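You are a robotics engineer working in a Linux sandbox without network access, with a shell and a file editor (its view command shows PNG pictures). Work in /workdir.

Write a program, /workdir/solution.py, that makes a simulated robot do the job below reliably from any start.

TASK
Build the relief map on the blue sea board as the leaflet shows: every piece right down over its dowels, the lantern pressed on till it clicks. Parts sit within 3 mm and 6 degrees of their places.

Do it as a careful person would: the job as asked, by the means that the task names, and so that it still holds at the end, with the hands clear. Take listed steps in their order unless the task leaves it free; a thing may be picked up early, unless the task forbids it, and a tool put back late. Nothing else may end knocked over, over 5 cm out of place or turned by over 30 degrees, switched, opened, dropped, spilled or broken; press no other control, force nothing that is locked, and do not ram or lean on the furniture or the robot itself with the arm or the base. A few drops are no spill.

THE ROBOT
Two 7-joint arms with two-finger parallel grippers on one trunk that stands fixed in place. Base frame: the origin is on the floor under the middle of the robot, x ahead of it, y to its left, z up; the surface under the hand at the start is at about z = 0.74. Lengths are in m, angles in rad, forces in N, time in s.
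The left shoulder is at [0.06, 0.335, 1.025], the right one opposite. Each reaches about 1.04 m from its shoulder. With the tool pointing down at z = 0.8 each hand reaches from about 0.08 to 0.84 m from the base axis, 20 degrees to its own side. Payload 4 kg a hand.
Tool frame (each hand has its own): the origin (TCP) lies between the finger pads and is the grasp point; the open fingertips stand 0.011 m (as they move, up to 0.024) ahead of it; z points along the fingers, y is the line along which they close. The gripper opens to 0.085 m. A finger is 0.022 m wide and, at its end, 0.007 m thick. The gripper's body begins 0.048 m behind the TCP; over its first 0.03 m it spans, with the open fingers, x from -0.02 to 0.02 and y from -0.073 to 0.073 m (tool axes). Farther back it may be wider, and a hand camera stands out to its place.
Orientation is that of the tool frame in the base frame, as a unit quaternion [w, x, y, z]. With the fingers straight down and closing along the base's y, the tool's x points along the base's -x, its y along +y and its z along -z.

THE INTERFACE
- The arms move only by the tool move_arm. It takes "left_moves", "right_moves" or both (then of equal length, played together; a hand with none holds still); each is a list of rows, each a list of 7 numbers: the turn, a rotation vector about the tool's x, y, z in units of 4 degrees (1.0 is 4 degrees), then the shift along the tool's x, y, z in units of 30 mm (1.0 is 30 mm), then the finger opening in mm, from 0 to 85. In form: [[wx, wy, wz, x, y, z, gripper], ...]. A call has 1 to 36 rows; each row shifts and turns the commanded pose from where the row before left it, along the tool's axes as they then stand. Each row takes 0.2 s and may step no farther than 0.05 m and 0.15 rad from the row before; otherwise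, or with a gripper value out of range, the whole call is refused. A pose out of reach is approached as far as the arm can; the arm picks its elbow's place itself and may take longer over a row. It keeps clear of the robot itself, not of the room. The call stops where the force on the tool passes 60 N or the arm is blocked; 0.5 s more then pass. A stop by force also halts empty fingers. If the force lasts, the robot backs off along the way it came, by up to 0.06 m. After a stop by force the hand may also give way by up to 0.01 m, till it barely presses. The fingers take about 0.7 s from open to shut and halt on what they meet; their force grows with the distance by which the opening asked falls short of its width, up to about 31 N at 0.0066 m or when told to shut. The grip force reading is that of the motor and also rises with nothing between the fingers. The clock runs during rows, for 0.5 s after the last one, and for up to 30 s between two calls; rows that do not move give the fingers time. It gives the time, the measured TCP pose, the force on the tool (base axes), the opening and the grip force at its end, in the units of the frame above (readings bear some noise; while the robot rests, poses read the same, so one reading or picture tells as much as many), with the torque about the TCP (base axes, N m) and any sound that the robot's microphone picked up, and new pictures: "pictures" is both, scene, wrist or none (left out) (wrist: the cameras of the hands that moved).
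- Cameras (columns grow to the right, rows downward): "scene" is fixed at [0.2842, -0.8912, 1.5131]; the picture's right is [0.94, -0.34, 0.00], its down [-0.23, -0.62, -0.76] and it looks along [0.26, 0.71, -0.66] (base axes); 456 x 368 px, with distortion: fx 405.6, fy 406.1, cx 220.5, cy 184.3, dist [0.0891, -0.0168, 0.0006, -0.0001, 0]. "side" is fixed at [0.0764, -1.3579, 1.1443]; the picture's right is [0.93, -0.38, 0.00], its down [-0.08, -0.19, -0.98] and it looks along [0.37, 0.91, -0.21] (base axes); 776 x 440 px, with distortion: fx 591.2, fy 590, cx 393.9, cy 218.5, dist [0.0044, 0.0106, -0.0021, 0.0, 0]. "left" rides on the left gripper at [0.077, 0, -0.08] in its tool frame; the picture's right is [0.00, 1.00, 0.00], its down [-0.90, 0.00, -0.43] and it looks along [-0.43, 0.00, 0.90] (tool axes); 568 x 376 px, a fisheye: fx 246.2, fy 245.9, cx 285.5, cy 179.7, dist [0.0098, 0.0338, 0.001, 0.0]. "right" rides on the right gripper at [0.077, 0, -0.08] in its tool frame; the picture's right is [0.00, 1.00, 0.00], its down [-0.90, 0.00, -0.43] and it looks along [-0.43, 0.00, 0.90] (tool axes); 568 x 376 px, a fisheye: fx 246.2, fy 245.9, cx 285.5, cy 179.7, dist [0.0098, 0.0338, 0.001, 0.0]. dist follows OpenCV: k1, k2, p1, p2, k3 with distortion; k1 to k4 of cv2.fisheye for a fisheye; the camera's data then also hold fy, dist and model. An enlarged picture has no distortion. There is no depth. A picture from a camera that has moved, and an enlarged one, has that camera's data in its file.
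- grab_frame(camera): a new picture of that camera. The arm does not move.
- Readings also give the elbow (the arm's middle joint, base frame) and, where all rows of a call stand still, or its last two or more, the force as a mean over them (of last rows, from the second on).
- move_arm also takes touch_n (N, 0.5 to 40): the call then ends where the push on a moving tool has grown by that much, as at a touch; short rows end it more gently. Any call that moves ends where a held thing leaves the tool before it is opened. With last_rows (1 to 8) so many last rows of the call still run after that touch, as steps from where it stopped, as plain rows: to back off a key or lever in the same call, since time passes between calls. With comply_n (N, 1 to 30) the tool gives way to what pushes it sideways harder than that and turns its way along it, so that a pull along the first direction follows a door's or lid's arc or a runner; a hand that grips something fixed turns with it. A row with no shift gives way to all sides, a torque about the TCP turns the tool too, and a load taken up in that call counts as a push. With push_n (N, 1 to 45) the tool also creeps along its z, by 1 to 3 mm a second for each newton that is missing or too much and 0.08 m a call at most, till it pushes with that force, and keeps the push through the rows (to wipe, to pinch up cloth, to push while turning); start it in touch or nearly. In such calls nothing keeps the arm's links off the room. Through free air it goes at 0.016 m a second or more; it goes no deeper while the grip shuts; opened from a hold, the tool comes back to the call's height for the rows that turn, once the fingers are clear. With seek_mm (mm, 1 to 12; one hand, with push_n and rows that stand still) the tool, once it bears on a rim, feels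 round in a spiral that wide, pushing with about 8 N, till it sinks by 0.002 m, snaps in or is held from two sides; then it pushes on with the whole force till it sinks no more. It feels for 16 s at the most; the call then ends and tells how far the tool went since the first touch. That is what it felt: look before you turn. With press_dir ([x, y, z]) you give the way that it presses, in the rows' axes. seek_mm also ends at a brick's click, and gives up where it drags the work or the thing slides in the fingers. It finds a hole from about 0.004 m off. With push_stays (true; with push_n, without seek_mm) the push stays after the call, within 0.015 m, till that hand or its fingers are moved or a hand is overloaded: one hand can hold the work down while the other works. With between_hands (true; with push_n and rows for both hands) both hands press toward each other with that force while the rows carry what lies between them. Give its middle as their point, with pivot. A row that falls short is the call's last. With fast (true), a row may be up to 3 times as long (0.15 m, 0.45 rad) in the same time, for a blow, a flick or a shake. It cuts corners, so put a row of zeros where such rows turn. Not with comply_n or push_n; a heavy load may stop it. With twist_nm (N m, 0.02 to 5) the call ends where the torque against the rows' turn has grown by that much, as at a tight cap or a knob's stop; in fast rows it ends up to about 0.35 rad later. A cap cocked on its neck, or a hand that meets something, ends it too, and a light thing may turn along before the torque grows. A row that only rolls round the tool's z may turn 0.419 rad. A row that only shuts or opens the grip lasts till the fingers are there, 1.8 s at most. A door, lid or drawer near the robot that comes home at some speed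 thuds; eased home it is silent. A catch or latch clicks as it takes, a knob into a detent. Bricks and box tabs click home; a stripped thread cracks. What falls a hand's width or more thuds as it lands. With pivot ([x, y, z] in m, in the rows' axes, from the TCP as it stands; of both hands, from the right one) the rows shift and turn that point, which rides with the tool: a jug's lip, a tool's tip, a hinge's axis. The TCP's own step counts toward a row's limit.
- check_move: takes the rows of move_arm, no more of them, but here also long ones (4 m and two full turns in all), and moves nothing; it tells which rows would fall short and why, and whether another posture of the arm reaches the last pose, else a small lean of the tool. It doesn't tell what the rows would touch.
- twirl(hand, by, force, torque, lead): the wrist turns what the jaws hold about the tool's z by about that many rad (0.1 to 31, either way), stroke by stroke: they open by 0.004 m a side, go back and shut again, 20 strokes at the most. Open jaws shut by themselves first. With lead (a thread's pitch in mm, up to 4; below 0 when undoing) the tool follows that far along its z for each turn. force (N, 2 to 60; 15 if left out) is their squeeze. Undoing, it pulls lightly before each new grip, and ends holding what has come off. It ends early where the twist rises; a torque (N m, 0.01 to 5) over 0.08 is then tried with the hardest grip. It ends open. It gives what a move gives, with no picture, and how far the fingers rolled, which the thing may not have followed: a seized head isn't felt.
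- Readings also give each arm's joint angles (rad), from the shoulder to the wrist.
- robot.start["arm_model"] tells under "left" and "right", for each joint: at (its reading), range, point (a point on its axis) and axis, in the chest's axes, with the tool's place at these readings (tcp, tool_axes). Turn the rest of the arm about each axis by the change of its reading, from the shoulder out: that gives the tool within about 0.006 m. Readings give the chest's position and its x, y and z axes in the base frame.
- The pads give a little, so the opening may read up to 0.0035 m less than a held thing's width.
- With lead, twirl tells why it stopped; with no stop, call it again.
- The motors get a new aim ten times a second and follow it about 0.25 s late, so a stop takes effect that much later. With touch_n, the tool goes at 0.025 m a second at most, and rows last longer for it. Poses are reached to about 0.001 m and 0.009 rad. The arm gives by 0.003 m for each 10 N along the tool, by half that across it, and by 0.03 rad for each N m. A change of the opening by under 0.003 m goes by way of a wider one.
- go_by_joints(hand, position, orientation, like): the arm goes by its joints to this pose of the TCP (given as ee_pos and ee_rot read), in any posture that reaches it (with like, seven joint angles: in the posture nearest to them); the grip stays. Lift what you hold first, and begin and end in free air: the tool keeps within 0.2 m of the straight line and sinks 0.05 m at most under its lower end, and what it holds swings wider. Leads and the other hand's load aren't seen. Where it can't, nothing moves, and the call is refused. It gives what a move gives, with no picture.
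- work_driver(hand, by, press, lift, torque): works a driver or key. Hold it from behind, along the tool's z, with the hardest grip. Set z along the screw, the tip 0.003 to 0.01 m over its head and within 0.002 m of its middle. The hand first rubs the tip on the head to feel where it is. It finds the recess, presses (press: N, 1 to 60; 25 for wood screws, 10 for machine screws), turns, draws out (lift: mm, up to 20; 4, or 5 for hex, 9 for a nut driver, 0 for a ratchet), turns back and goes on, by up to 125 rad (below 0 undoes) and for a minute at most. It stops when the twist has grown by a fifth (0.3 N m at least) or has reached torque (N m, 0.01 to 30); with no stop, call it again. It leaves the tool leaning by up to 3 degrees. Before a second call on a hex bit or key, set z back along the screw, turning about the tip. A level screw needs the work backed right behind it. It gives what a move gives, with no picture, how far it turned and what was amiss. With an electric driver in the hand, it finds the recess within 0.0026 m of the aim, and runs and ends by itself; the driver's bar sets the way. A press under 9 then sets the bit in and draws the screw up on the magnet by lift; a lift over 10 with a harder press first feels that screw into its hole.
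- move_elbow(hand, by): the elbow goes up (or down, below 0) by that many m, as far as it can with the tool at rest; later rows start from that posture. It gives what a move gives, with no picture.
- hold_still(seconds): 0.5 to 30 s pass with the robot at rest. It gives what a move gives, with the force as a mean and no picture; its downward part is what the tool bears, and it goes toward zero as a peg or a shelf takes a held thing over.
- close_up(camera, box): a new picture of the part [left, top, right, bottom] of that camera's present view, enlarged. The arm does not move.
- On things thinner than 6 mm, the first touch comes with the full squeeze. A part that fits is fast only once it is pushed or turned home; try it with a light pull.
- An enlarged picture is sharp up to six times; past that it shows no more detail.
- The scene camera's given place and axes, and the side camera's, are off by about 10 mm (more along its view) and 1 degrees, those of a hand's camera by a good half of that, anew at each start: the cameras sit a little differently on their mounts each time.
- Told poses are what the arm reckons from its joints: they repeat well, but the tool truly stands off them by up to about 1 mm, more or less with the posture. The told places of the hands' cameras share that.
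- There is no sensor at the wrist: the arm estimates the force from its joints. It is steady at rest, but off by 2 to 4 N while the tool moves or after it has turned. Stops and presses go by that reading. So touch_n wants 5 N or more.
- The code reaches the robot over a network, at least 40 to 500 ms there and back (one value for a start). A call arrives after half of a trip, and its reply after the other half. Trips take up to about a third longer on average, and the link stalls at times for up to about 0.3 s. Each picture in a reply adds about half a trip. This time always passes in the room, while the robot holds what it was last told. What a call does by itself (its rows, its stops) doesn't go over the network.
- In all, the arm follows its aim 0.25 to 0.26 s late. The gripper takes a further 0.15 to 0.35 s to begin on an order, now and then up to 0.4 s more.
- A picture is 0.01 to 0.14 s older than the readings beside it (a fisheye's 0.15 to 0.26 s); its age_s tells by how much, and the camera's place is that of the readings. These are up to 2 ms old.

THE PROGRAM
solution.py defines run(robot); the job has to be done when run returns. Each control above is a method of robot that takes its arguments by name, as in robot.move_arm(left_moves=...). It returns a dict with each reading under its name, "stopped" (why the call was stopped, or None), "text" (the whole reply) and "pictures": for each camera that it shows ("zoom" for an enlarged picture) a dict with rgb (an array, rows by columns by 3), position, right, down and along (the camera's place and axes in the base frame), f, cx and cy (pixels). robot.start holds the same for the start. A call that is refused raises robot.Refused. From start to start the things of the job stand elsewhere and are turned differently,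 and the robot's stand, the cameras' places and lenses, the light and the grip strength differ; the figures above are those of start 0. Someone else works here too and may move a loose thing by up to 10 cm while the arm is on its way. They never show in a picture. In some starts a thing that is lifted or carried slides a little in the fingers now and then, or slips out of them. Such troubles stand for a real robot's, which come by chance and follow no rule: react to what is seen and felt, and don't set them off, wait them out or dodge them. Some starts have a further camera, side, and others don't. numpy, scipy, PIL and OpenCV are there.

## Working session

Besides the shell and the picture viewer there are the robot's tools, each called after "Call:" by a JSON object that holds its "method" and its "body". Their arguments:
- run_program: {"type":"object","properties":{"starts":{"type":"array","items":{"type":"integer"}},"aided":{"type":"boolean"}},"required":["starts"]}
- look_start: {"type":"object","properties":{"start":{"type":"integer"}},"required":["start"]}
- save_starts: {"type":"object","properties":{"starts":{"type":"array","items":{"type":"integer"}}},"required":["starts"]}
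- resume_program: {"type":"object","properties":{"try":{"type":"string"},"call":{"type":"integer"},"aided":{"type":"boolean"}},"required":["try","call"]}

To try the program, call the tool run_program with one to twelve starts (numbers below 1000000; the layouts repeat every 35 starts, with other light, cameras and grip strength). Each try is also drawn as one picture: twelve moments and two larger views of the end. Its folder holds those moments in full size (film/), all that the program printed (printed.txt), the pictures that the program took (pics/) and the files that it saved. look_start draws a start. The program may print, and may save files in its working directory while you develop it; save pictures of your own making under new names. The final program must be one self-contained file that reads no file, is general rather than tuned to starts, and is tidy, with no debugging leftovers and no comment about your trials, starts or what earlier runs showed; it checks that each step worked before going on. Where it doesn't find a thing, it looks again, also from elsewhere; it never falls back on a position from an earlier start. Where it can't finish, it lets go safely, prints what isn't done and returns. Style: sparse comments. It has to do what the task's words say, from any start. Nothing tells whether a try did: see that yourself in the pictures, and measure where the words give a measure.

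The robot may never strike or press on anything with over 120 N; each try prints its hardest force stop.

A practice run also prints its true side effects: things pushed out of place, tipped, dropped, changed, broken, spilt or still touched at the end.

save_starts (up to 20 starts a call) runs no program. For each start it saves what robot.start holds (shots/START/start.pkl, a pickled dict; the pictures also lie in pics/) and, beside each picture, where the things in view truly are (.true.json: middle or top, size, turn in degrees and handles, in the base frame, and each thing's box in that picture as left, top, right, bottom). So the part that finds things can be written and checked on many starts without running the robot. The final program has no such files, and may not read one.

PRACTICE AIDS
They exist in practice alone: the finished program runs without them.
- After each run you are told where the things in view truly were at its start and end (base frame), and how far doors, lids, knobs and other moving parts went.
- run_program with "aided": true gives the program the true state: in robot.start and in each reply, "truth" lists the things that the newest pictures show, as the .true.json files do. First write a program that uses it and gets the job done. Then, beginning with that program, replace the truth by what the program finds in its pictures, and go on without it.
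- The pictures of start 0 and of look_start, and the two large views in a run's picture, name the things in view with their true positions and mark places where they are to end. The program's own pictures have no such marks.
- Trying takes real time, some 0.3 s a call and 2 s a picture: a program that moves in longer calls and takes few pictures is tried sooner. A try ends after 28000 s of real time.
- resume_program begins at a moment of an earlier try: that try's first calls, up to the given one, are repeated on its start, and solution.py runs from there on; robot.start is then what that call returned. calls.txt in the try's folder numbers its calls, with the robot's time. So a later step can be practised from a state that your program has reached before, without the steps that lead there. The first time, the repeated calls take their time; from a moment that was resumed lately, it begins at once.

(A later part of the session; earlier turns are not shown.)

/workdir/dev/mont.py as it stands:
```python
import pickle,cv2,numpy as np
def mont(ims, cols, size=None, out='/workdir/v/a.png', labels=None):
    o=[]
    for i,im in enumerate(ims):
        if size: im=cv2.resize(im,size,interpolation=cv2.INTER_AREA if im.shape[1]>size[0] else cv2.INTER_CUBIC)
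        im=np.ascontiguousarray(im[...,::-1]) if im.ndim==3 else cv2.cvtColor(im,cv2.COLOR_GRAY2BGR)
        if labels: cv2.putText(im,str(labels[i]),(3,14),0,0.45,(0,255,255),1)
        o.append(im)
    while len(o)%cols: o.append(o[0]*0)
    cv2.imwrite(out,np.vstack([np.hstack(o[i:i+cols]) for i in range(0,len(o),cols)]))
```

```bash
cd /workdir; sed -n 1860,2110p solution.py
```

```text
        view = arm.look(np.r_[apply(guess, part.kind.body.skin), beside])
        hold = sight_load(view, part.kind, guess)
        if part.fallen or hold.share < 0.6:
            hold = max(hold, sight_pinched(view, part.kind, guess), key=lambda match: match.share)
        if hold.share > 0.55:
            arm.held = inv(arm.pose) @ hold.pose
        return view, hold.share > 0.55

    def gauge(self, arm, spot):
        """From one picture: how the load sits in the hand, and the pose of its place."""
        kind, bench = arm.load.kind, self.bench
        view, held = self.sight_hold(arm, around((bench.board @ spot)[:3, 3], 0.06))
        load = (kind.body, arm.pose @ arm.held)
        if not held or tilt_of(load[1]) > 15 * DEG:
            raise Setback(f"the {kind.name} sits badly in the hand")
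        placed = [(p.kind.body, p.pose) for p in bench.parts if p.placed]
        board = fit([view], BOARD, bench.board, IN_VIEW, CLOSE, placed + [load])
        if board.share < 0.5 and board.count > 20:
            raise Setback("the board is not where it was")
        goal = board.pose @ spot
        if kind is LANTERN:
            under = next(p for p in bench.parts if p.kind is LIGHTHOUSE)
            match = fit([view], LIGHTHOUSE.body, board.pose @ inv(bench.board) @ under.pose, IN_VIEW, CLOSE, bench.things(under))
            if match.share > 0.6:
                goal[:2, 3] = match.pose[:2, 3]
        return facing_like(kind, goal, load[1])

    def insert(self, arm, spot, put):
        """Lowers the load over its dowels and lets go."""
        part, kind = arm.load, arm.load.kind
        tips = pegs(kind, spot)
        height, clicked = tips[:, 2].max() + 5 * MM, False
        self.travel(arm, shifted(facing_like(kind, put.pose, put.tool @ arm.held), height * UP) @ inv(arm.held))
        for attempt, aside in enumerate([0 * UP] * 2 + list(1.3 * MM * circle(np.arange(5) * 0.8 * np.pi))):
            part.pose = arm.pose @ arm.held
            goal = self.gauge(arm, spot)
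            off = inv(goal) @ arm.pose @ arm.held
            if attempt:
                height = apply(off, tips * [1, 1, 0])[:, 2].max() + 0.5 * MM
            seat = shifted(goal, aside) @ inv(arm.held)
            top = shifted(seat, height * UP)
            way = arm.between(arm.pose, top, 2 * MM) + [top] + arm.between(top, shifted(seat, -1 * MM * UP), 2.2 * MM)
            arm.play(way + way[-1:], touch_n=8)
            self.check_load(arm)
            clicked |= arm.heard_click
            if clicked and kind is LANTERN or (arm.pose @ arm.held)[2, 3] - goal[2, 3] < min(0.65 * tips[:, 2].min(), 5.5 * MM):
                break
            arm.go(shifted(arm.pose, 3 * MM * UP))
        else:
            raise Setback(f"the {kind.name} does not go down")
        for force in (15, 30) if kind is LANTERN else ():
            if not clicked:
                arm.play([arm.pose] * 10, push_n=force, press_dir=downward(arm))
                clicked = arm.heard_click
        part.pose, part.fallen = goal, False
        self.release(arm, put.opening)
        return clicked or kind is not LANTERN

    def shows_in_place(self, view, part, spot):
        """Whether the view shows the part seated in its place; None if it shows too little of it."""
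        bench = self.bench
        board = fit([view], BOARD, bench.board, IN_VIEW, CLOSE, bench.things()[1:])
        goal = facing_like(part.kind, board.pose @ spot, part.pose)
        there = fit([view], part.kind.body, goal, [MM, MM, 2 * MM, 0.02, 0.02, 0.02], CLOSE, bench.things(part))
        return there.share > 0.64 and sits(part.kind, there.pose, goal, 4.5 * MM) if there.count >= 15 else None

    def put_down(self, arm, put):
        """Sets a load that was taken upright on a free spot."""
        part = arm.load
        pose = facing_like(part.kind, put.pose, put.tool @ arm.held)
        self.travel(arm, shifted(pose, 0.02 * UP) @ inv(arm.held))
        if not self.sight_hold(arm)[1] or tilt_of(arm.pose @ arm.held) > 10 * DEG:
            raise Setback(f"the {part.kind.name} sits badly in the hand")
        self.lower(arm, facing_like(part.kind, pose, arm.pose @ arm.held) @ inv(arm.held))
        part.pose, part.fallen = pose, False
        self.release(arm, put.opening)

    def lower(self, arm, seat):
        arm.go(shifted(seat, 0.012 * UP), shifted(seat, -1.5 * MM * UP), step=2 * MM, touch_n=6)
        self.check_load(arm)

    def lay_down(self, arm):
        """Sets the load down on the table, however it is held: upright if that can be done."""
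        part, kind, bench = arm.load, arm.load.kind, self.bench
        for again in (True, False):
            part.pose = arm.pose @ arm.held
            options = set_downs(bench, arm, part, Grasp(0, 0, inv(arm.held), arm.width))
            put = next((put for _, put in self.shuffled(options)[:8]
                        if route(arm, arm.pose, shifted(put.tool, 0.02 * UP), bench, arm.width, part, arm.held)), None)
            if not put:
                raise Setback(f"there is nowhere to set the {kind.name} down")
            self.travel(arm, shifted(put.tool, 0.02 * UP))
            part.fallen, before = True, arm.held
            if again:
                self.sight_hold(arm)
            slide = untwist(inv(facing_like(kind, before, arm.held)) @ arm.held)
            if norm(slide[:3]) < 3 * MM and norm(slide[3:]) < 3 * DEG:
                break
        self.lower(arm, put.tool)
        part.pose, part.lost = shifted(toppled(kind, shifted(put.pose, -bench.table * UP)), bench.table * UP), True
        self.release(arm, put.opening, way_out(kind, put))

    # -- the order of work

    def shuffled(self, options):
        """The options by their cost, which counts the less the more has gone wrong."""
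        return sorted(options, key=lambda option: option[0] + self.failures * self.rng.random())

    def best_plan(self, parts, goal, rise):
        """(part, pick, put) of the best plan for any of these upright parts."""
        options = [(*plan, part) for part in parts for plan in plans(self.bench, self.arms, part, goal, rise)[:40]]
        for _, pick, put, part in self.shuffled(options)[:10]:
            over = rise if put.pose is goal else 0.02
            if takeable(self.bench.clutter(part), pick) and carriable(self.bench, part, pick, put, over):
                return part, pick, put
        return None

    def free(self, part):
        """Does something for a part that cannot be taken the usual way."""
        bench = self.bench
        drag = next(drags(bench, self.arms, part), None) if part.kind.flat and not part.fallen else None
        if drag and self.failures % 4 < 3:
            return self.drag(part, *drag)
        for _, pick, _ in self.shuffled(rescues(bench, self.arms, part))[:1]:
            part.fallen = True
            self.take(part, pick)
            return self.lay_down(pick.arm)
        for _, arm, tool, shift, on_top in self.shuffled(shoves(bench, self.arms, part))[:1]:
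            (self.drag if on_top else self.shove)(part, arm, tool, shift)
            return self.check_board()
        outline = cKDTree(apply(part.pose, part.kind.body.skin))
        others = [(outline.query(apply(p.pose, p.kind.body.skin))[0].min(), p) for p in bench.parts
                  if not (p is part or p.placed or p.lost or p.fallen)]
        for distance, other in sorted(others, key=lambda entry: entry[0]):
            plan = self.best_plan([other], None, 0.03) if distance < 0.12 else None
            if plan:
                self.take(other, plan[1])
                return self.put_down(plan[1].arm, plan[2])
        part.lost = True
        raise Setback(f"there is no way to take the {part.kind.name}")

    def step(self, index):
        """Brings a part to this place of the leaflet's list, or nearer to it."""
        bench, (kind, spot) = self.bench, LEAFLET_ORDER[index]
        for part in bench.parts:
            if part.lost and (part.kind is kind or part.pose is not None and not self.failures):
                part.fallen |= self.failures > 1
                self.seek(part, self.failures % 3 * 18 * DEG)
        loose = [p for p in bench.parts if p.kind is kind and not p.placed and not p.lost]
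        if not loose:
            raise Setback(f"the {kind.name} is not to be seen")
        goal = bench.board @ spot
        loose = [p for p in loose if p.fallen][:1] or loose
        part = loose[0]
        if not sits(kind, part.pose, goal, (1.2 if kind is LANTERN else 2.5) * MM):
            upright = [p for p in loose if tilt_of(p.pose) < 3 * DEG]
            plan = self.best_plan(upright, goal, max(pegs(kind, spot)[:, 2].max() + 5 * MM, 0.03))
            if not plan:
                return self.free(part)
            part, pick, put = plan
            self.take(part, pick)
            if put.pose is not goal:
                return self.put_down(pick.arm, put)
            clicked = self.insert(pick.arm, spot, put)
            view = pick.arm.look(np.r_[apply(part.pose, kind.body.skin), around(part.middle, 0.06)])
            if not (self.shows_in_place(view, part, spot) and clicked):
                part.lost = part.fallen = True
                raise Setback(f"the {kind.name} needs a closer look")
        part.pose, part.placed, part.fallen = facing_like(kind, goal, part.pose), True, False
        self.done[index] = part

    def free_hands(self):
        """Sets down whatever is held: by plan, or else by feel on the clearest spot."""
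        for arm, attempt in itertools.product(self.arms, range(3)):
            with contextlib.suppress(Setback):
                if arm.load and attempt:
                    self.untangle(arm)
                if arm.load:
                    self.lay_down(arm)
        for arm in self.arms:
            if arm.load:
                part, over = arm.load, frame((0.45, 0.36 * arm.side, arm.rest[2, 3]), arm.rest[:3, :3])
                spots = free_spots(self.bench, self.bench.clutter(part), part.kind.body.radius * circle(np.arange(12)), [0])
                over[:2, 3] = min((spot[:2, 3] for spot in spots), key=lambda spot: norm(spot - over[:2, 3]), default=over[:2, 3])
                arm.go(over)
                arm.go(shifted(over, (self.bench.table - over[2, 3]) * UP), step=5 * MM, touch_n=6)
                part.pose, part.lost, part.fallen = arm.pose @ arm.held, True, True
                self.release(arm, arm.width + 14 * MM)

    def fill(self, index):
        self.failures = 0
        for _ in range(ATTEMPTS):
            try:
                self.step(index)
            except Setback as trouble:
                print(f"Trying again: {trouble}.")
                self.failures += 1
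                self.free_hands()
                if "board" in str(trouble) or self.failures % 3 == 0:
                    self.check_board()
            if index in self.done:
                return
        raise Setback(f"the {LEAFLET_ORDER[index][0].name} could not be put in its place")

    def review(self):
        """Looks over the map from several sides, and takes what doesn't show in its place off the list."""
        doubts, views = dict(self.done), []
        for slant in (10, 30, 30):
            if doubts:
                views.append(self.look_at(self.bench.board[:3, 3] + 0.03 * UP, 0.26, size=0.14, slant=slant * DEG, unlike=views)[1])
                doubts = {i: part for i, part in doubts.items() if not self.shows_in_place(views[-1], part, LEAFLET_ORDER[i][1])}
        for index, part in doubts.items():
            part.placed, part.lost, part.fallen = False, True, True
            del self.done[index]

    def build(self):
        self.find_board()
        for last in (False, False, True):
            try:
                self.survey()
                break
            except Setback:
                if last:
                    raise
                self.check_board()
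        for reviewed in (False, True):
            for index in range(len(LEAFLET_ORDER)):
                if index not in self.done:
                    self.fill(index)
            if not reviewed:
                self.review()

    def withdraw(self):
        """Lets go of whatever is held and takes both hands clear."""
        self.free_hands()
        for arm in self.arms:
            self.park(arm)


def run(robot):
    job = Job(robot)
    try:
        job.build()
    except (Setback, robot.Refused) as trouble:
        print(f"Stopping: {trouble}.")
    if job.bench:
        job.withdraw()
    missing = [kind.name for index, (kind, _) in enumerate(LEAFLET_ORDER) if index not in job.done]
    print("Not done: " + ", ".join(missing) if missing else "The relief map is built.")
```

```bash
cd /workdir; ls runs | sed 's/.*start//' | sort -n | uniq | tr '\n' ' '; cp solution.py /tmp/final_019.py; md5sum solution.py
```

```text
0 1 2 3 4 5 6 7 8 9 10 11 12 13 14 15 16 17 18 19 20 21 22 23 24 49 59 60 61 62 63 64 65 66 67 68 69 9cfc034c968ee4c45cef07a5d59e1f4b  solution.py
```

Call:
{"method": "run_program", "body": {"starts": [39,47,84,50,52,55,36,38,41,43,45,57]}}

```text
start 39: the program ran to its end; ended at 608 s after 251 calls; force stops 0; side effects: none; picture: runs/019_start39/film.png
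truly, at the start (base frame, m): long beach layer middle [0.623, 0.273, 0.746], turned -178.0 degrees; middle beach layer middle [0.6, 0.525, 0.746], turned -107.0 degrees; short beach layer middle [0.812, -0.196, 0.746], turned 165.0 degrees; long grass layer middle [0.716, 0.37, 0.746], turned -14.0 degrees; short grass layer middle [0.469, -0.243, 0.746], turned 3.0 degrees; rock layer middle [0.9, -0.3, 0.746], turned 6.0 degrees; long hill layer middle [0.839, 0.513, 0.746], turned 2.0 degrees; short hill layer middle [0.606, -0.268, 0.746], turned 176.0 degrees; snow layer middle [0.572, 0.379, 0.746], turned -62.0 degrees; model tree middle [0.557, -0.431, 0.762], turned 171.0 degrees; model tree middle [0.442, -0.149, 0.762], turned 85.0 degrees; model tree middle [0.686, -0.197, 0.762], turned -159.0 degrees; model tree middle [0.58, -0.379, 0.762], turned 21.0 degrees; castle tower middle [0.606, -0.165, 0.761], turned -53.0 degrees; model lighthouse middle [0.772, -0.433, 0.768], turned 154.0 degrees; model bridge middle [0.454, -0.032, 0.751], turned -97.0 degrees
truly, at the end (base frame, m): long beach layer middle [0.679, 0.067, 0.766], turned -90.0 degrees; middle beach layer middle [0.593, 0.14, 0.766], turned -90.0 degrees; short beach layer middle [0.593, -0.002, 0.766], turned -90.0 degrees; long grass layer middle [0.679, 0.07, 0.778], turned -90.0 degrees; short grass layer middle [0.593, 0.125, 0.778], turned -90.0 degrees; rock layer middle [0.593, 0.016, 0.778], turned -90.0 degrees; long hill layer middle [0.679, 0.06, 0.79], turned -90.0 degrees; short hill layer middle [0.593, 0.124, 0.79], turned -89.0 degrees; snow layer middle [0.679, 0.061, 0.802], turned -90.0 degrees; model tree middle [0.594, 0.111, 0.818], turned -139.0 degrees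; model tree middle [0.679, 0.169, 0.794], turned 126.0 degrees; model tree middle [0.68, 0.132, 0.806], turned -129.0 degrees; model tree middle [0.593, 0.184, 0.794], turned 66.0 degrees; castle tower middle [0.68, 0.044, 0.829], turned -38.0 degrees; model lighthouse middle [0.593, 0.006, 0.812], turned -163.0 degrees; model bridge middle [0.636, -0.037, 0.783], turned 0.0 degrees
Trying again: the long hill slipped out.
The relief map is built.

start 47: the program ran to its end; ended at 643 s after 250 calls; force stops 0; side effects: none; picture: runs/019_start47/film.png
truly, at the start (base frame, m): long beach layer middle [0.584, 0.587, 0.746], turned 0.0 degrees; middle beach layer middle [0.47, 0.378, 0.746], turned -9.0 degrees; short beach layer middle [0.391, 0.022, 0.746], turned -159.0 degrees; long grass layer middle [0.639, 0.411, 0.746], turned 171.0 degrees; short grass layer middle [0.362, -0.317, 0.746], turned 166.0 degrees; rock layer middle [0.866, -0.249, 0.746], turned 77.0 degrees; long hill layer middle [0.796, 0.378, 0.746], turned 173.0 degrees; short hill layer middle [0.664, -0.246, 0.746], turned -89.0 degrees; snow layer middle [0.412, 0.144, 0.746], turned -90.0 degrees; model tree middle [0.488, -0.27, 0.762], turned 152.0 degrees; model tree middle [0.55, -0.447, 0.762], turned -144.0 degrees; model tree middle [0.666, -0.416, 0.762], turned 34.0 degrees; model tree middle [0.524, -0.339, 0.762], turned -138.0 degrees; castle tower middle [0.663, -0.359, 0.761], turned -40.0 degrees; model lighthouse middle [0.756, -0.241, 0.768], turned -164.0 degrees; model bridge middle [0.519, -0.202, 0.751], turned -163.0 degrees
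truly, at the end (base frame, m): long beach layer middle [0.679, 0.068, 0.766], turned -90.0 degrees; middle beach layer middle [0.593, 0.14, 0.766], turned -90.0 degrees; short beach layer middle [0.593, -0.002, 0.766], turned -90.0 degrees; long grass layer middle [0.679, 0.07, 0.778], turned -90.0 degrees; short grass layer middle [0.593, 0.125, 0.778], turned -90.0 degrees; rock layer middle [0.593, 0.016, 0.778], turned -91.0 degrees; long hill layer middle [0.679, 0.06, 0.79], turned -90.0 degrees; short hill layer middle [0.593, 0.125, 0.79], turned -90.0 degrees; snow layer middle [0.68, 0.06, 0.802], turned -90.0 degrees; model tree middle [0.68, 0.17, 0.794], turned 120.0 degrees; model tree middle [0.593, 0.184, 0.794], turned -92.0 degrees; model tree middle [0.68, 0.132, 0.806], turned 76.0 degrees; model tree middle [0.593, 0.111, 0.818], turned -91.0 degrees; castle tower middle [0.679, 0.044, 0.829], turned -8.0 degrees; model lighthouse middle [0.593, 0.006, 0.812], turned -142.0 degrees; model bridge middle [0.636, -0.037, 0.783], turned 180.0 degrees
The relief map is built.

start 84: the program ran to its end; ended at 786 s after 297 calls; force stops 0; side effects: none; picture: runs/019_start84/film.png
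truly, at the start (base frame, m): long beach layer middle [0.677, 0.185, 0.746], turned 180.0 degrees; middle beach layer middle [0.846, 0.401, 0.746], turned 25.0 degrees; short beach layer middle [0.469, -0.151, 0.746], turned 94.0 degrees; long grass layer middle [0.684, 0.28, 0.746], turned -19.0 degrees; short grass layer middle [0.875, -0.489, 0.746], turned 70.0 degrees; rock layer middle [0.775, -0.383, 0.746], turned 10.0 degrees; long hill layer middle [0.598, 0.427, 0.746], turned -154.0 degrees; short hill layer middle [0.665, -0.45, 0.746], turned 111.0 degrees; snow layer middle [0.523, 0.314, 0.746], turned 12.0 degrees; model tree middle [0.461, -0.244, 0.762], turned 54.0 degrees; model tree middle [0.615, -0.226, 0.762], turned 172.0 degrees; model tree middle [0.559, -0.342, 0.762], turned 150.0 degrees; model tree middle [0.587, -0.572, 0.762], turned 27.0 degrees; castle tower middle [0.743, -0.52, 0.761], turned -102.0 degrees; model lighthouse middle [0.435, -0.532, 0.768], turned 5.0 degrees; model bridge middle [0.692, -0.302, 0.751], turned 104.0 degrees
truly, at the end (base frame, m): long beach layer middle [0.715, -0.033, 0.766], turned -91.0 degrees; middle beach layer middle [0.63, 0.04, 0.766], turned -91.0 degrees; short beach layer middle [0.628, -0.102, 0.766], turned -91.0 degrees; long grass layer middle [0.715, -0.031, 0.778], turned -91.0 degrees; short grass layer middle [0.629, 0.025, 0.778], turned -90.0 degrees; rock layer middle [0.628, -0.084, 0.778], turned -91.0 degrees; long hill layer middle [0.714, -0.041, 0.79], turned -90.0 degrees; short hill layer middle [0.63, 0.025, 0.79], turned -91.0 degrees; snow layer middle [0.715, -0.041, 0.802], turned -91.0 degrees; model tree middle [0.717, 0.069, 0.794], turned 71.0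 degrees; model tree middle [0.631, 0.085, 0.794], turned -160.0 degrees; model tree middle [0.629, 0.012, 0.818], turned -178.0 degrees; model tree middle [0.715, 0.031, 0.806], turned 77.0 degrees; castle tower middle [0.715, -0.057, 0.829], turned -58.0 degrees; model lighthouse middle [0.628, -0.094, 0.812], turned 50.0 degrees; model bridge middle [0.671, -0.136, 0.783], turned 179.0 degrees
Trying again: the long beach sits badly in the hand.
Trying again: the board has moved.
The relief map is built.

start 50: the program ran to its end; ended at 680 s after 271 calls; force stops 0; side effects: none; picture: runs/019_start50/film.png
truly, at the start (base frame, m): long beach layer middle [0.672, 0.223, 0.746], turned 180.0 degrees; middle beach layer middle [0.488, 0.448, 0.746], turned 179.0 degrees; short beach layer middle [0.606, -0.21, 0.746], turned 179.0 degrees; long grass layer middle [0.697, 0.331, 0.746], turned 1.0 degrees; short grass layer middle [0.788, -0.259, 0.746], turned 35.0 degrees; rock layer middle [0.608, -0.38, 0.746], turned 110.0 degrees; long hill layer middle [0.887, 0.363, 0.746], turned -107.0 degrees; short hill layer middle [0.414, -0.373, 0.746], turned -116.0 degrees; snow layer middle [0.432, 0.288, 0.746], turned -51.0 degrees; model tree middle [0.385, -0.145, 0.762], turned -160.0 degrees; model tree middle [0.868, -0.243, 0.762], turned -135.0 degrees; model tree middle [0.878, -0.453, 0.762], turned -37.0 degrees; model tree middle [0.528, -0.396, 0.762], turned 174.0 degrees; castle tower middle [0.606, -0.283, 0.761], turned -12.0 degrees; model lighthouse middle [0.696, -0.215, 0.768], turned 166.0 degrees; model bridge middle [0.446, -0.017, 0.751], turned 23.0 degrees
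truly, at the end (base frame, m): long beach layer middle [0.728, 0.017, 0.766], turned -90.0 degrees; middle beach layer middle [0.643, 0.09, 0.766], turned -90.0 degrees; short beach layer middle [0.643, -0.053, 0.766], turned -90.0 degrees; long grass layer middle [0.729, 0.019, 0.778], turned -90.0 degrees; short grass layer middle [0.643, 0.075, 0.778], turned -90.0 degrees; rock layer middle [0.643, -0.033, 0.778], turned -90.0 degrees; long hill layer middle [0.729, 0.01, 0.79], turned -90.0 degrees; short hill layer middle [0.644, 0.074, 0.79], turned -90.0 degrees; snow layer middle [0.729, 0.011, 0.802], turned -90.0 degrees; model tree middle [0.73, 0.119, 0.794], turned -121.0 degrees; model tree middle [0.643, 0.134, 0.794], turned -60.0 degrees; model tree middle [0.644, 0.061, 0.818], turned 8.0 degrees; model tree middle [0.729, 0.082, 0.806], turned 175.0 degrees; castle tower middle [0.729, -0.006, 0.829], turned 18.0 degrees; model lighthouse middle [0.643, -0.044, 0.812], turned -175.0 degrees; model bridge middle [0.686, -0.087, 0.783], turned 180.0 degrees
The relief map is built.

start 52: the program ran to its end; ended at 659 s after 254 calls; force stops 0; side effects: none; picture: runs/019_start52/film.png
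truly, at the start (base frame, m): long beach layer middle [0.628, 0.242, 0.746], turned -179.0 degrees; middle beach layer middle [0.531, 0.514, 0.746], turned 88.0 degrees; short beach layer middle [0.325, -0.04, 0.746], turned 108.0 degrees; long grass layer middle [0.648, 0.49, 0.746], turned -89.0 degrees; short grass layer middle [0.4, -0.382, 0.746], turned 18.0 degrees; rock layer middle [0.678, -0.281, 0.746], turned -172.0 degrees; long hill layer middle [0.37, 0.282, 0.746], turned -119.0 degrees; short hill layer middle [0.757, -0.309, 0.746], turned 102.0 degrees; snow layer middle [0.862, 0.322, 0.746], turned 154.0 degrees; model tree middle [0.44, -0.238, 0.762], turned -1.0 degrees; model tree middle [0.924, -0.263, 0.762], turned 29.0 degrees; model tree middle [0.375, -0.461, 0.762], turned -17.0 degrees; model tree middle [0.566, -0.414, 0.762], turned -6.0 degrees; castle tower middle [0.516, -0.254, 0.761], turned 142.0 degrees; model lighthouse middle [0.521, -0.203, 0.768], turned -92.0 degrees; model bridge middle [0.644, -0.187, 0.751], turned 13.0 degrees
truly, at the end (base frame, m): long beach layer middle [0.679, 0.018, 0.766], turned -90.0 degrees; middle beach layer middle [0.593, 0.089, 0.766], turned -90.0 degrees; short beach layer middle [0.593, -0.053, 0.766], turned -90.0 degrees; long grass layer middle [0.679, 0.02, 0.778], turned -90.0 degrees; short grass layer middle [0.593, 0.075, 0.778], turned -90.0 degrees; rock layer middle [0.593, -0.034, 0.778], turned -90.0 degrees; long hill layer middle [0.679, 0.009, 0.79], turned -90.0 degrees; short hill layer middle [0.593, 0.075, 0.79], turned -90.0 degrees; snow layer middle [0.679, 0.011, 0.802], turned -90.0 degrees; model tree middle [0.679, 0.12, 0.794], turned 31.0 degrees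; model tree middle [0.593, 0.061, 0.818], turned 89.0 degrees; model tree middle [0.593, 0.134, 0.794], turned -20.0 degrees; model tree middle [0.679, 0.082, 0.806], turned 15.0 degrees; castle tower middle [0.679, -0.006, 0.829], turned 156.0 degrees; model lighthouse middle [0.593, -0.045, 0.812], turned -74.0 degrees; model bridge middle [0.636, -0.087, 0.783], turned 0.0 degrees
Trying again: the long beach has been moved.
Trying again: the long beach is not where it was.
The relief map is built.

start 55: the program ran to its end; ended at 664 s after 238 calls; force stops 0; side effects: none; picture: runs/019_start55/film.png
truly, at the start (base frame, m): long beach layer middle [0.548, 0.283, 0.746], turned 0.0 degrees; middle beach layer middle [0.543, 0.576, 0.746], turned -3.0 degrees; short beach layer middle [0.502, -0.15, 0.746], turned -175.0 degrees; long grass layer middle [0.639, 0.37, 0.746], turned 1.0 degrees; short grass layer middle [0.499, -0.233, 0.746], turned 175.0 degrees; rock layer middle [0.633, -0.426, 0.746], turned -89.0 degrees; long hill layer middle [0.879, 0.381, 0.746], turned 150.0 degrees; short hill layer middle [0.4, 0.03, 0.746], turned -179.0 degrees; snow layer middle [0.335, 0.382, 0.746], turned -170.0 degrees; model tree middle [0.612, -0.365, 0.762], turned -10.0 degrees; model tree middle [0.566, -0.299, 0.762], turned 54.0 degrees; model tree middle [0.734, -0.113, 0.762], turned -5.0 degrees; model tree middle [0.913, -0.262, 0.762], turned 152.0 degrees; castle tower middle [0.33, -0.282, 0.761], turned 165.0 degrees; model lighthouse middle [0.6, -0.24, 0.768], turned 134.0 degrees; model bridge middle [0.719, -0.172, 0.751], turned 11.0 degrees
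truly, at the end (base frame, m): long beach layer middle [0.679, 0.067, 0.766], turned -90.0 degrees; middle beach layer middle [0.593, 0.14, 0.766], turned -90.0 degrees; short beach layer middle [0.593, -0.003, 0.766], turned -90.0 degrees; long grass layer middle [0.679, 0.07, 0.778], turned -90.0 degrees; short grass layer middle [0.593, 0.125, 0.778], turned -90.0 degrees; rock layer middle [0.593, 0.016, 0.778], turned -90.0 degrees; long hill layer middle [0.679, 0.059, 0.79], turned -90.0 degrees; short hill layer middle [0.593, 0.124, 0.79], turned -90.0 degrees; snow layer middle [0.68, 0.061, 0.802], turned -90.0 degrees; model tree middle [0.68, 0.132, 0.806], turned 8.0 degrees; model tree middle [0.593, 0.183, 0.794], turned 90.0 degrees; model tree middle [0.679, 0.17, 0.794], turned -63.0 degrees; model tree middle [0.593, 0.111, 0.818], turned 150.0 degrees; castle tower middle [0.679, 0.043, 0.829], turned -161.0 degrees; model lighthouse middle [0.593, 0.006, 0.812], turned 150.0 degrees; model bridge middle [0.636, -0.036, 0.783], turned 0.0 degrees
The relief map is built.

start 36: the program ran to its end; ended at 879 s after 325 calls; force stops 0; side effects: none; picture: runs/019_start36/film.png
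truly, at the start (base frame, m): long beach layer middle [0.628, 0.379, 0.746], turned -178.0 degrees; middle beach layer middle [0.47, 0.564, 0.746], turned 89.0 degrees; short beach layer middle [0.41, 0.18, 0.746], turned 49.0 degrees; long grass layer middle [0.632, 0.499, 0.746], turned -9.0 degrees; short grass layer middle [0.551, -0.129, 0.746], turned -83.0 degrees; rock layer middle [0.574, -0.22, 0.746], turned 150.0 degrees; long hill layer middle [0.857, 0.537, 0.746], turned -137.0 degrees; short hill layer middle [0.391, 0.067, 0.746], turned -163.0 degrees; snow layer middle [0.379, 0.296, 0.746], turned -146.0 degrees; model tree middle [0.69, -0.255, 0.762], turned 47.0 degrees; model tree middle [0.492, -0.1, 0.762], turned -37.0 degrees; model tree middle [0.856, -0.255, 0.762], turned -117.0 degrees; model tree middle [0.708, -0.028, 0.762], turned -25.0 degrees; castle tower middle [0.689, -0.333, 0.761], turned -38.0 degrees; model lighthouse middle [0.637, -0.218, 0.768], turned 92.0 degrees; model bridge middle [0.824, -0.075, 0.751], turned -176.0 degrees
truly, at the end (base frame, m): long beach layer middle [0.679, 0.167, 0.766], turned -90.0 degrees; middle beach layer middle [0.593, 0.239, 0.766], turned -90.0 degrees; short beach layer middle [0.594, 0.098, 0.766], turned -90.0 degrees; long grass layer middle [0.679, 0.17, 0.778], turned -90.0 degrees; short grass layer middle [0.593, 0.226, 0.778], turned -90.0 degrees; rock layer middle [0.593, 0.116, 0.778], turned -90.0 degrees; long hill layer middle [0.679, 0.159, 0.79], turned -90.0 degrees; short hill layer middle [0.593, 0.225, 0.79], turned -90.0 degrees; snow layer middle [0.68, 0.16, 0.802], turned -90.0 degrees; model tree middle [0.593, 0.211, 0.818], turned 87.0 degrees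; model tree middle [0.679, 0.269, 0.794], turned 3.0 degrees; model tree middle [0.593, 0.284, 0.794], turned -72.0 degrees; model tree middle [0.679, 0.232, 0.806], turned -86.0 degrees; castle tower middle [0.679, 0.144, 0.829], turned -42.0 degrees; model lighthouse middle [0.594, 0.106, 0.812], turned 124.0 degrees; model bridge middle [0.636, 0.063, 0.783], turned 0.0 degrees
Trying again: there is no way to take the rock.
Trying again: the tower is not where it was.
The relief map is built.

start 38: the program ran to its end; ended at 800 s after 302 calls; force stops 0; side effects: none; picture: runs/019_start38/film.png
truly, at the start (base frame, m): long beach layer middle [0.63, 0.243, 0.746], turned 177.0 degrees; middle beach layer middle [0.508, 0.394, 0.746], turned 85.0 degrees; short beach layer middle [0.456, -0.256, 0.746], turned 120.0 degrees; long grass layer middle [0.78, 0.348, 0.746], turned -2.0 degrees; short grass layer middle [0.602, -0.276, 0.746], turned -57.0 degrees; rock layer middle [0.68, -0.388, 0.746], turned -61.0 degrees; long hill layer middle [0.875, 0.432, 0.746], turned 177.0 degrees; short hill layer middle [0.479, 0.03, 0.746], turned 92.0 degrees; snow layer middle [0.635, 0.462, 0.746], turned -176.0 degrees; model tree middle [0.464, -0.376, 0.762], turned -114.0 degrees; model tree middle [0.84, -0.305, 0.762], turned 128.0 degrees; model tree middle [0.561, -0.188, 0.762], turned 86.0 degrees; model tree middle [0.682, -0.243, 0.762], turned 82.0 degrees; castle tower middle [0.66, -0.497, 0.761], turned -132.0 degrees; model lighthouse middle [0.815, -0.443, 0.768], turned 98.0 degrees; model bridge middle [0.775, -0.191, 0.751], turned 136.0 degrees
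truly, at the end (base frame, m): long beach layer middle [0.729, 0.017, 0.766], turned -90.0 degrees; middle beach layer middle [0.643, 0.09, 0.766], turned -90.0 degrees; short beach layer middle [0.643, -0.052, 0.766], turned -91.0 degrees; long grass layer middle [0.729, 0.02, 0.778], turned -90.0 degrees; short grass layer middle [0.642, 0.075, 0.778], turned -90.0 degrees; rock layer middle [0.643, -0.034, 0.778], turned -90.0 degrees; long hill layer middle [0.729, 0.01, 0.79], turned -90.0 degrees; short hill layer middle [0.643, 0.075, 0.79], turned -90.0 degrees; snow layer middle [0.73, 0.011, 0.802], turned -90.0 degrees; model tree middle [0.729, 0.081, 0.806], turned -148.0 degrees; model tree middle [0.643, 0.061, 0.818], turned 157.0 degrees; model tree middle [0.729, 0.119, 0.794], turned 80.0 degrees; model tree middle [0.643, 0.134, 0.794], turned 114.0 degrees; castle tower middle [0.729, -0.006, 0.829], turned -76.0 degrees; model lighthouse middle [0.644, -0.044, 0.812], turned 128.0 degrees; model bridge middle [0.686, -0.086, 0.783], turned -180.0 degrees
Trying again: the middle beach has been moved.
Trying again: the long beach slipped out.
Trying again: the long hill slipped out.
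Trying again: the snow slipped out.
The relief map is built.

start 41: the program ran to its end; ended at 720 s after 256 calls; force stops 0; side effects: none; picture: runs/019_start41/film.png
truly, at the start (base frame, m): long beach layer middle [0.602, 0.397, 0.746], turned 179.0 degrees; middle beach layer middle [0.478, 0.557, 0.746], turned 8.0 degrees; short beach layer middle [0.424, -0.065, 0.746], turned -157.0 degrees; long grass layer middle [0.677, 0.47, 0.746], turned 0.0 degrees; short grass layer middle [0.517, -0.364, 0.746], turned -57.0 degrees; rock layer middle [0.732, -0.074, 0.746], turned -43.0 degrees; long hill layer middle [0.642, 0.585, 0.746], turned -54.0 degrees; short hill layer middle [0.843, -0.072, 0.746], turned 89.0 degrees; snow layer middle [0.426, 0.263, 0.746], turned -107.0 degrees; model tree middle [0.459, -0.204, 0.762], turned 176.0 degrees; model tree middle [0.589, -0.249, 0.762], turned 30.0 degrees; model tree middle [0.446, 0.017, 0.762], turned 80.0 degrees; model tree middle [0.707, -0.251, 0.762], turned 44.0 degrees; castle tower middle [0.468, 0.075, 0.761], turned 154.0 degrees; model lighthouse middle [0.505, -0.266, 0.768], turned -20.0 degrees; model bridge middle [0.578, -0.022, 0.751], turned -9.0 degrees
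truly, at the end (base frame, m): long beach layer middle [0.679, 0.168, 0.766], turned -90.0 degrees; middle beach layer middle [0.593, 0.24, 0.766], turned -90.0 degrees; short beach layer middle [0.593, 0.098, 0.766], turned -90.0 degrees; long grass layer middle [0.678, 0.17, 0.778], turned -90.0 degrees; short grass layer middle [0.592, 0.226, 0.778], turned -90.0 degrees; rock layer middle [0.593, 0.116, 0.778], turned -90.0 degrees; long hill layer middle [0.679, 0.161, 0.79], turned -90.0 degrees; short hill layer middle [0.593, 0.225, 0.79], turned -90.0 degrees; snow layer middle [0.679, 0.161, 0.802], turned -90.0 degrees; model tree middle [0.679, 0.231, 0.806], turned -148.0 degrees; model tree middle [0.593, 0.284, 0.794], turned -2.0 degrees; model tree middle [0.679, 0.27, 0.794], turned 116.0 degrees; model tree middle [0.593, 0.211, 0.818], turned 92.0 degrees; castle tower middle [0.679, 0.144, 0.829], turned 172.0 degrees; model lighthouse middle [0.593, 0.106, 0.812], turned 7.0 degrees; model bridge middle [0.636, 0.064, 0.783], turned 180.0 degrees
The relief map is built.

start 43: the program ran to its end; ended at 699 s after 294 calls; force stops 0; side effects: none; picture: runs/019_start43/film.png
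truly, at the start (base frame, m): long beach layer middle [0.622, 0.327, 0.746], turned -177.0 degrees; middle beach layer middle [0.555, 0.6, 0.746], turned 74.0 degrees; short beach layer middle [0.426, -0.245, 0.746], turned -83.0 degrees; long grass layer middle [0.65, 0.407, 0.746], turned -178.0 degrees; short grass layer middle [0.734, -0.344, 0.746], turned -128.0 degrees; rock layer middle [0.384, -0.083, 0.746], turned 58.0 degrees; long hill layer middle [0.871, 0.495, 0.746], turned -52.0 degrees; short hill layer middle [0.857, -0.225, 0.746], turned -166.0 degrees; snow layer middle [0.338, 0.392, 0.746], turned 50.0 degrees; model tree middle [0.544, -0.118, 0.762], turned 82.0 degrees; model tree middle [0.738, -0.184, 0.762], turned -39.0 degrees; model tree middle [0.611, -0.232, 0.762], turned 93.0 degrees; model tree middle [0.422, 0.003, 0.762], turned -75.0 degrees; castle tower middle [0.453, 0.122, 0.761], turned 51.0 degrees; model lighthouse middle [0.691, -0.106, 0.768], turned 79.0 degrees; model bridge middle [0.8, -0.089, 0.751], turned -173.0 degrees
truly, at the end (base frame, m): long beach layer middle [0.679, 0.118, 0.766], turned -90.0 degrees; middle beach layer middle [0.593, 0.19, 0.766], turned -90.0 degrees; short beach layer middle [0.593, 0.048, 0.766], turned -90.0 degrees; long grass layer middle [0.679, 0.119, 0.778], turned -90.0 degrees; short grass layer middle [0.592, 0.175, 0.778], turned -90.0 degrees; rock layer middle [0.593, 0.066, 0.778], turned -90.0 degrees; long hill layer middle [0.679, 0.11, 0.79], turned -90.0 degrees; short hill layer middle [0.593, 0.175, 0.79], turned -90.0 degrees; snow layer middle [0.68, 0.11, 0.802], turned -90.0 degrees; model tree middle [0.679, 0.22, 0.794], turned 127.0 degrees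; model tree middle [0.593, 0.161, 0.818], turned -11.0 degrees; model tree middle [0.593, 0.233, 0.794], turned 63.0 degrees; model tree middle [0.679, 0.181, 0.806], turned -45.0 degrees; castle tower middle [0.679, 0.093, 0.829], turned 52.0 degrees; model lighthouse middle [0.594, 0.056, 0.812], turned 88.0 degrees; model bridge middle [0.636, 0.014, 0.783], turned 180.0 degrees
Trying again: the grip missed the short beach.
Trying again: the grip missed the middle beach.
Trying again: the grip missed the long beach.
Trying again: the long hill is not where it was.
Trying again: the tree is not where it was.
The relief map is built.

start 45: the program ran to its end; ended at 673 s after 260 calls; force stops 0; side effects: none; picture: runs/019_start45/film.png
truly, at the start (base frame, m): long beach layer middle [0.627, 0.385, 0.746], turned -180.0 degrees; middle beach layer middle [0.311, 0.367, 0.746], turned 143.0 degrees; short beach layer middle [0.411, 0.076, 0.746], turned -73.0 degrees; long grass layer middle [0.87, 0.437, 0.746], turned 146.0 degrees; short grass layer middle [0.486, -0.358, 0.746], turned -69.0 degrees; rock layer middle [0.698, -0.287, 0.746], turned -162.0 degrees; long hill layer middle [0.633, 0.53, 0.746], turned -29.0 degrees; short hill layer middle [0.654, -0.067, 0.746], turned 171.0 degrees; snow layer middle [0.558, 0.647, 0.746], turned 57.0 degrees; model tree middle [0.773, -0.268, 0.762], turned 148.0 degrees; model tree middle [0.603, -0.206, 0.762], turned 98.0 degrees; model tree middle [0.471, -0.045, 0.762], turned 126.0 degrees; model tree middle [0.666, -0.145, 0.762], turned 26.0 degrees; castle tower middle [0.358, -0.103, 0.761], turned -33.0 degrees; model lighthouse middle [0.874, -0.218, 0.768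], turned -20.0 degrees; model bridge middle [0.511, -0.151, 0.751], turned -80.0 degrees
truly, at the end (base frame, m): long beach layer middle [0.679, 0.168, 0.766], turned -90.0 degrees; middle beach layer middle [0.593, 0.241, 0.766], turned -90.0 degrees; short beach layer middle [0.593, 0.098, 0.766], turned -90.0 degrees; long grass layer middle [0.679, 0.17, 0.778], turned -90.0 degrees; short grass layer middle [0.592, 0.226, 0.778], turned -90.0 degrees; rock layer middle [0.593, 0.116, 0.778], turned -90.0 degrees; long hill layer middle [0.679, 0.16, 0.79], turned -90.0 degrees; short hill layer middle [0.593, 0.225, 0.79], turned -90.0 degrees; snow layer middle [0.68, 0.161, 0.802], turned -90.0 degrees; model tree middle [0.593, 0.211, 0.818], turned -162.0 degrees; model tree middle [0.679, 0.232, 0.806], turned -169.0 degrees; model tree middle [0.679, 0.27, 0.794], turned 167.0 degrees; model tree middle [0.593, 0.284, 0.794], turned 8.0 degrees; castle tower middle [0.679, 0.144, 0.829], turned 11.0 degrees; model lighthouse middle [0.592, 0.106, 0.812], turned -2.0 degrees; model bridge middle [0.636, 0.064, 0.783], turned 0.0 degrees
Trying again: there is no way to take the tower.
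Trying again: the grip missed the lantern.
The relief map is built.

start 57: the program ran to its end; ended at 819 s after 294 calls; force stops 0; side effects: none; picture: runs/019_start57/film.png
truly, at the start (base frame, m): long beach layer middle [0.678, 0.331, 0.746], turned 176.0 degrees; middle beach layer middle [0.431, 0.505, 0.746], turned 21.0 degrees; short beach layer middle [0.601, -0.142, 0.746], turned 92.0 degrees; long grass layer middle [0.727, 0.42, 0.746], turned 0.0 degrees; short grass layer middle [0.494, 0.195, 0.746], turned -158.0 degrees; rock layer middle [0.728, -0.102, 0.746], turned -75.0 degrees; long hill layer middle [0.683, 0.561, 0.746], turned 67.0 degrees; short hill layer middle [0.673, -0.375, 0.746], turned 84.0 degrees; snow layer middle [0.392, 0.28, 0.746], turned -127.0 degrees; model tree middle [0.586, -0.253, 0.762], turned -104.0 degrees; model tree middle [0.822, -0.242, 0.762], turned -112.0 degrees; model tree middle [0.362, -0.25, 0.762], turned 49.0 degrees; model tree middle [0.663, -0.082, 0.762], turned -8.0 degrees; castle tower middle [0.944, -0.17, 0.761], turned -117.0 degrees; model lighthouse middle [0.731, -0.458, 0.768], turned -59.0 degrees; model bridge middle [0.742, -0.221, 0.751], turned -85.0 degrees
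truly, at the end (base frame, m): long beach layer middle [0.729, 0.118, 0.766], turned -90.0 degrees; middle beach layer middle [0.644, 0.19, 0.766], turned -90.0 degrees; short beach layer middle [0.643, 0.048, 0.766], turned -90.0 degrees; long grass layer middle [0.73, 0.119, 0.778], turned -90.0 degrees; short grass layer middle [0.643, 0.176, 0.778], turned -90.0 degrees; rock layer middle [0.643, 0.067, 0.778], turned -90.0 degrees; long hill layer middle [0.729, 0.11, 0.79], turned -90.0 degrees; short hill layer middle [0.643, 0.175, 0.79], turned -90.0 degrees; snow layer middle [0.729, 0.111, 0.802], turned -90.0 degrees; model tree middle [0.644, 0.233, 0.794], turned -140.0 degrees; model tree middle [0.643, 0.161, 0.818], turned -72.0 degrees; model tree middle [0.729, 0.219, 0.794], turned 103.0 degrees; model tree middle [0.729, 0.181, 0.806], turned -43.0 degrees; castle tower middle [0.729, 0.094, 0.829], turned -72.0 degrees; model lighthouse middle [0.643, 0.056, 0.812], turned -14.0 degrees; model bridge middle [0.686, 0.014, 0.783], turned 180.0 degrees
Trying again: the short beach has been moved.
Trying again: the middle beach is not where it was.
The relief map is built.
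```

```bash
cd /workdir; md5sum solution.py; ls runs/019_start84 runs/019_start84/film; ls runs/019_start84/pics | tail -5; ls runs/019_start84/pics | wc -l; cat dev/lg.py | head -60
```

```text
9cfc034c968ee4c45cef07a5d59e1f4b  solution.py
runs/019_start84:
calls.txt
film
film.png
pics
printed.txt
solution.py

runs/019_start84/film:
00_0s.png
01_38s.png
02_62s.png
03_104s.png
04_137s.png
05_180s.png
06_231s.png
07_296s.png
08_377s.png
09_523s.png
10_648s.png
11_786s.png
337_zoom.png
341_zoom.json
341_zoom.png
343_zoom.json
343_zoom.png
200
from sol import *
from mont import mont
import pickle, glob, sys, time
np.set_printoptions(precision=2,suppress=True,linewidth=200)
K={k.name:k for k,_ in LEAFLET_ORDER}
def load(run):
    d=sorted(glob.glob('/workdir/runs/%s*'%run))[0]
    return pickle.load(open(d+'/log.pkl','rb'))
def pic(e):
    p=dict(e['pic']); p['rgb']=cv2.imdecode(p['rgb'],1); return p
def view(e):
    a=Arm.__new__(Arm); a.mount,a.camera=e['mount'],e['camera']; t=e['tool'] if 'tool' in e else camera_pose(e['pic'])@inv(a.camera); a.name='x'; a.reply={'x_ee_pos':t[:3,3],'x_ee_rot':np.roll(Rotation.from_matrix(t[:3,:3]).as_quat(),1)}
    return a.view(pic(e),e['width'])
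def bench(e):
    s=e['state']; b=Bench(s['board']); b.leaflets=s['leaflets']
    for p,(n,pose,lost,placed) in zip(b.parts,s['parts']): p.pose,p.lost,p.placed=pose,lost,placed
    return b
def draw(v,body,pose,im=None,col=(255,0,255),bl=()):
    im=v.lens['rgb'].copy() if im is None else im
    for p in v.project(v.trace(body,pose,bl)[0]): cv2.circle(im,tuple(int(a) for a in p*16),14,col,-1,cv2.LINE_AA,4)
    return im
def show(P):
    x = untwist(P); return '(%.1f %.1f %.1f | %.1f %.1f %.1f)' % (*x[:3] / MM, *x[3:] / DEG)
if __name__=='__main__':
    L=load(sys.argv[1]); ns=[int(a) for a in sys.argv[2:]]
    es=[e for e in L['views'] if e['n'] in ns] if ns else L['views'][-12:]
    mont([pic(e)['rgb'] for e in es],min(4,len(es)),(380,380) if len(es)>3 else (500,500),labels=[e['n'] for e in es])
```

```bash
cd /workdir/dev; cat mont.py; cat > last.py <<'EOF'
import sys, glob, cv2
from mont import mont
run=sys.argv[1]; back=int(sys.argv[2]) if len(sys.argv)>2 else 1
ims=[];labs=[]
for d in sorted(glob.glob('/workdir/runs/%s_start*'%run)):
    f=sorted(glob.glob(d+'/pics/*_zoom.png'),key=lambda s:int(s.split('/')[-1].split('_')[0]))[-back]
    ims.append(cv2.imread(f)[...,::-1].copy()); labs.append(d.split('start')[-1]+' '+f.split('/')[-1][:3])
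mont(ims,4,(400,400),labels=labs)
EOF
python last.py 019
```

```text
import pickle,cv2,numpy as np
def mont(ims, cols, size=None, out='/workdir/v/a.png', labels=None):
    o=[]
    for i,im in enumerate(ims):
        if size: im=cv2.resize(im,size,interpolation=cv2.INTER_AREA if im.shape[1]>size[0] else cv2.INTER_CUBIC)
        im=np.ascontiguousarray(im[...,::-1]) if im.ndim==3 else cv2.cvtColor(im,cv2.COLOR_GRAY2BGR)
        if labels: cv2.putText(im,str(labels[i]),(3,14),0,0.45,(0,255,255),1)
        o.append(im)
    while len(o)%cols: o.append(o[0]*0)
    cv2.imwrite(out,np.vstack([np.hstack(o[i:i+cols]) for i in range(0,len(o),cols)]))
```

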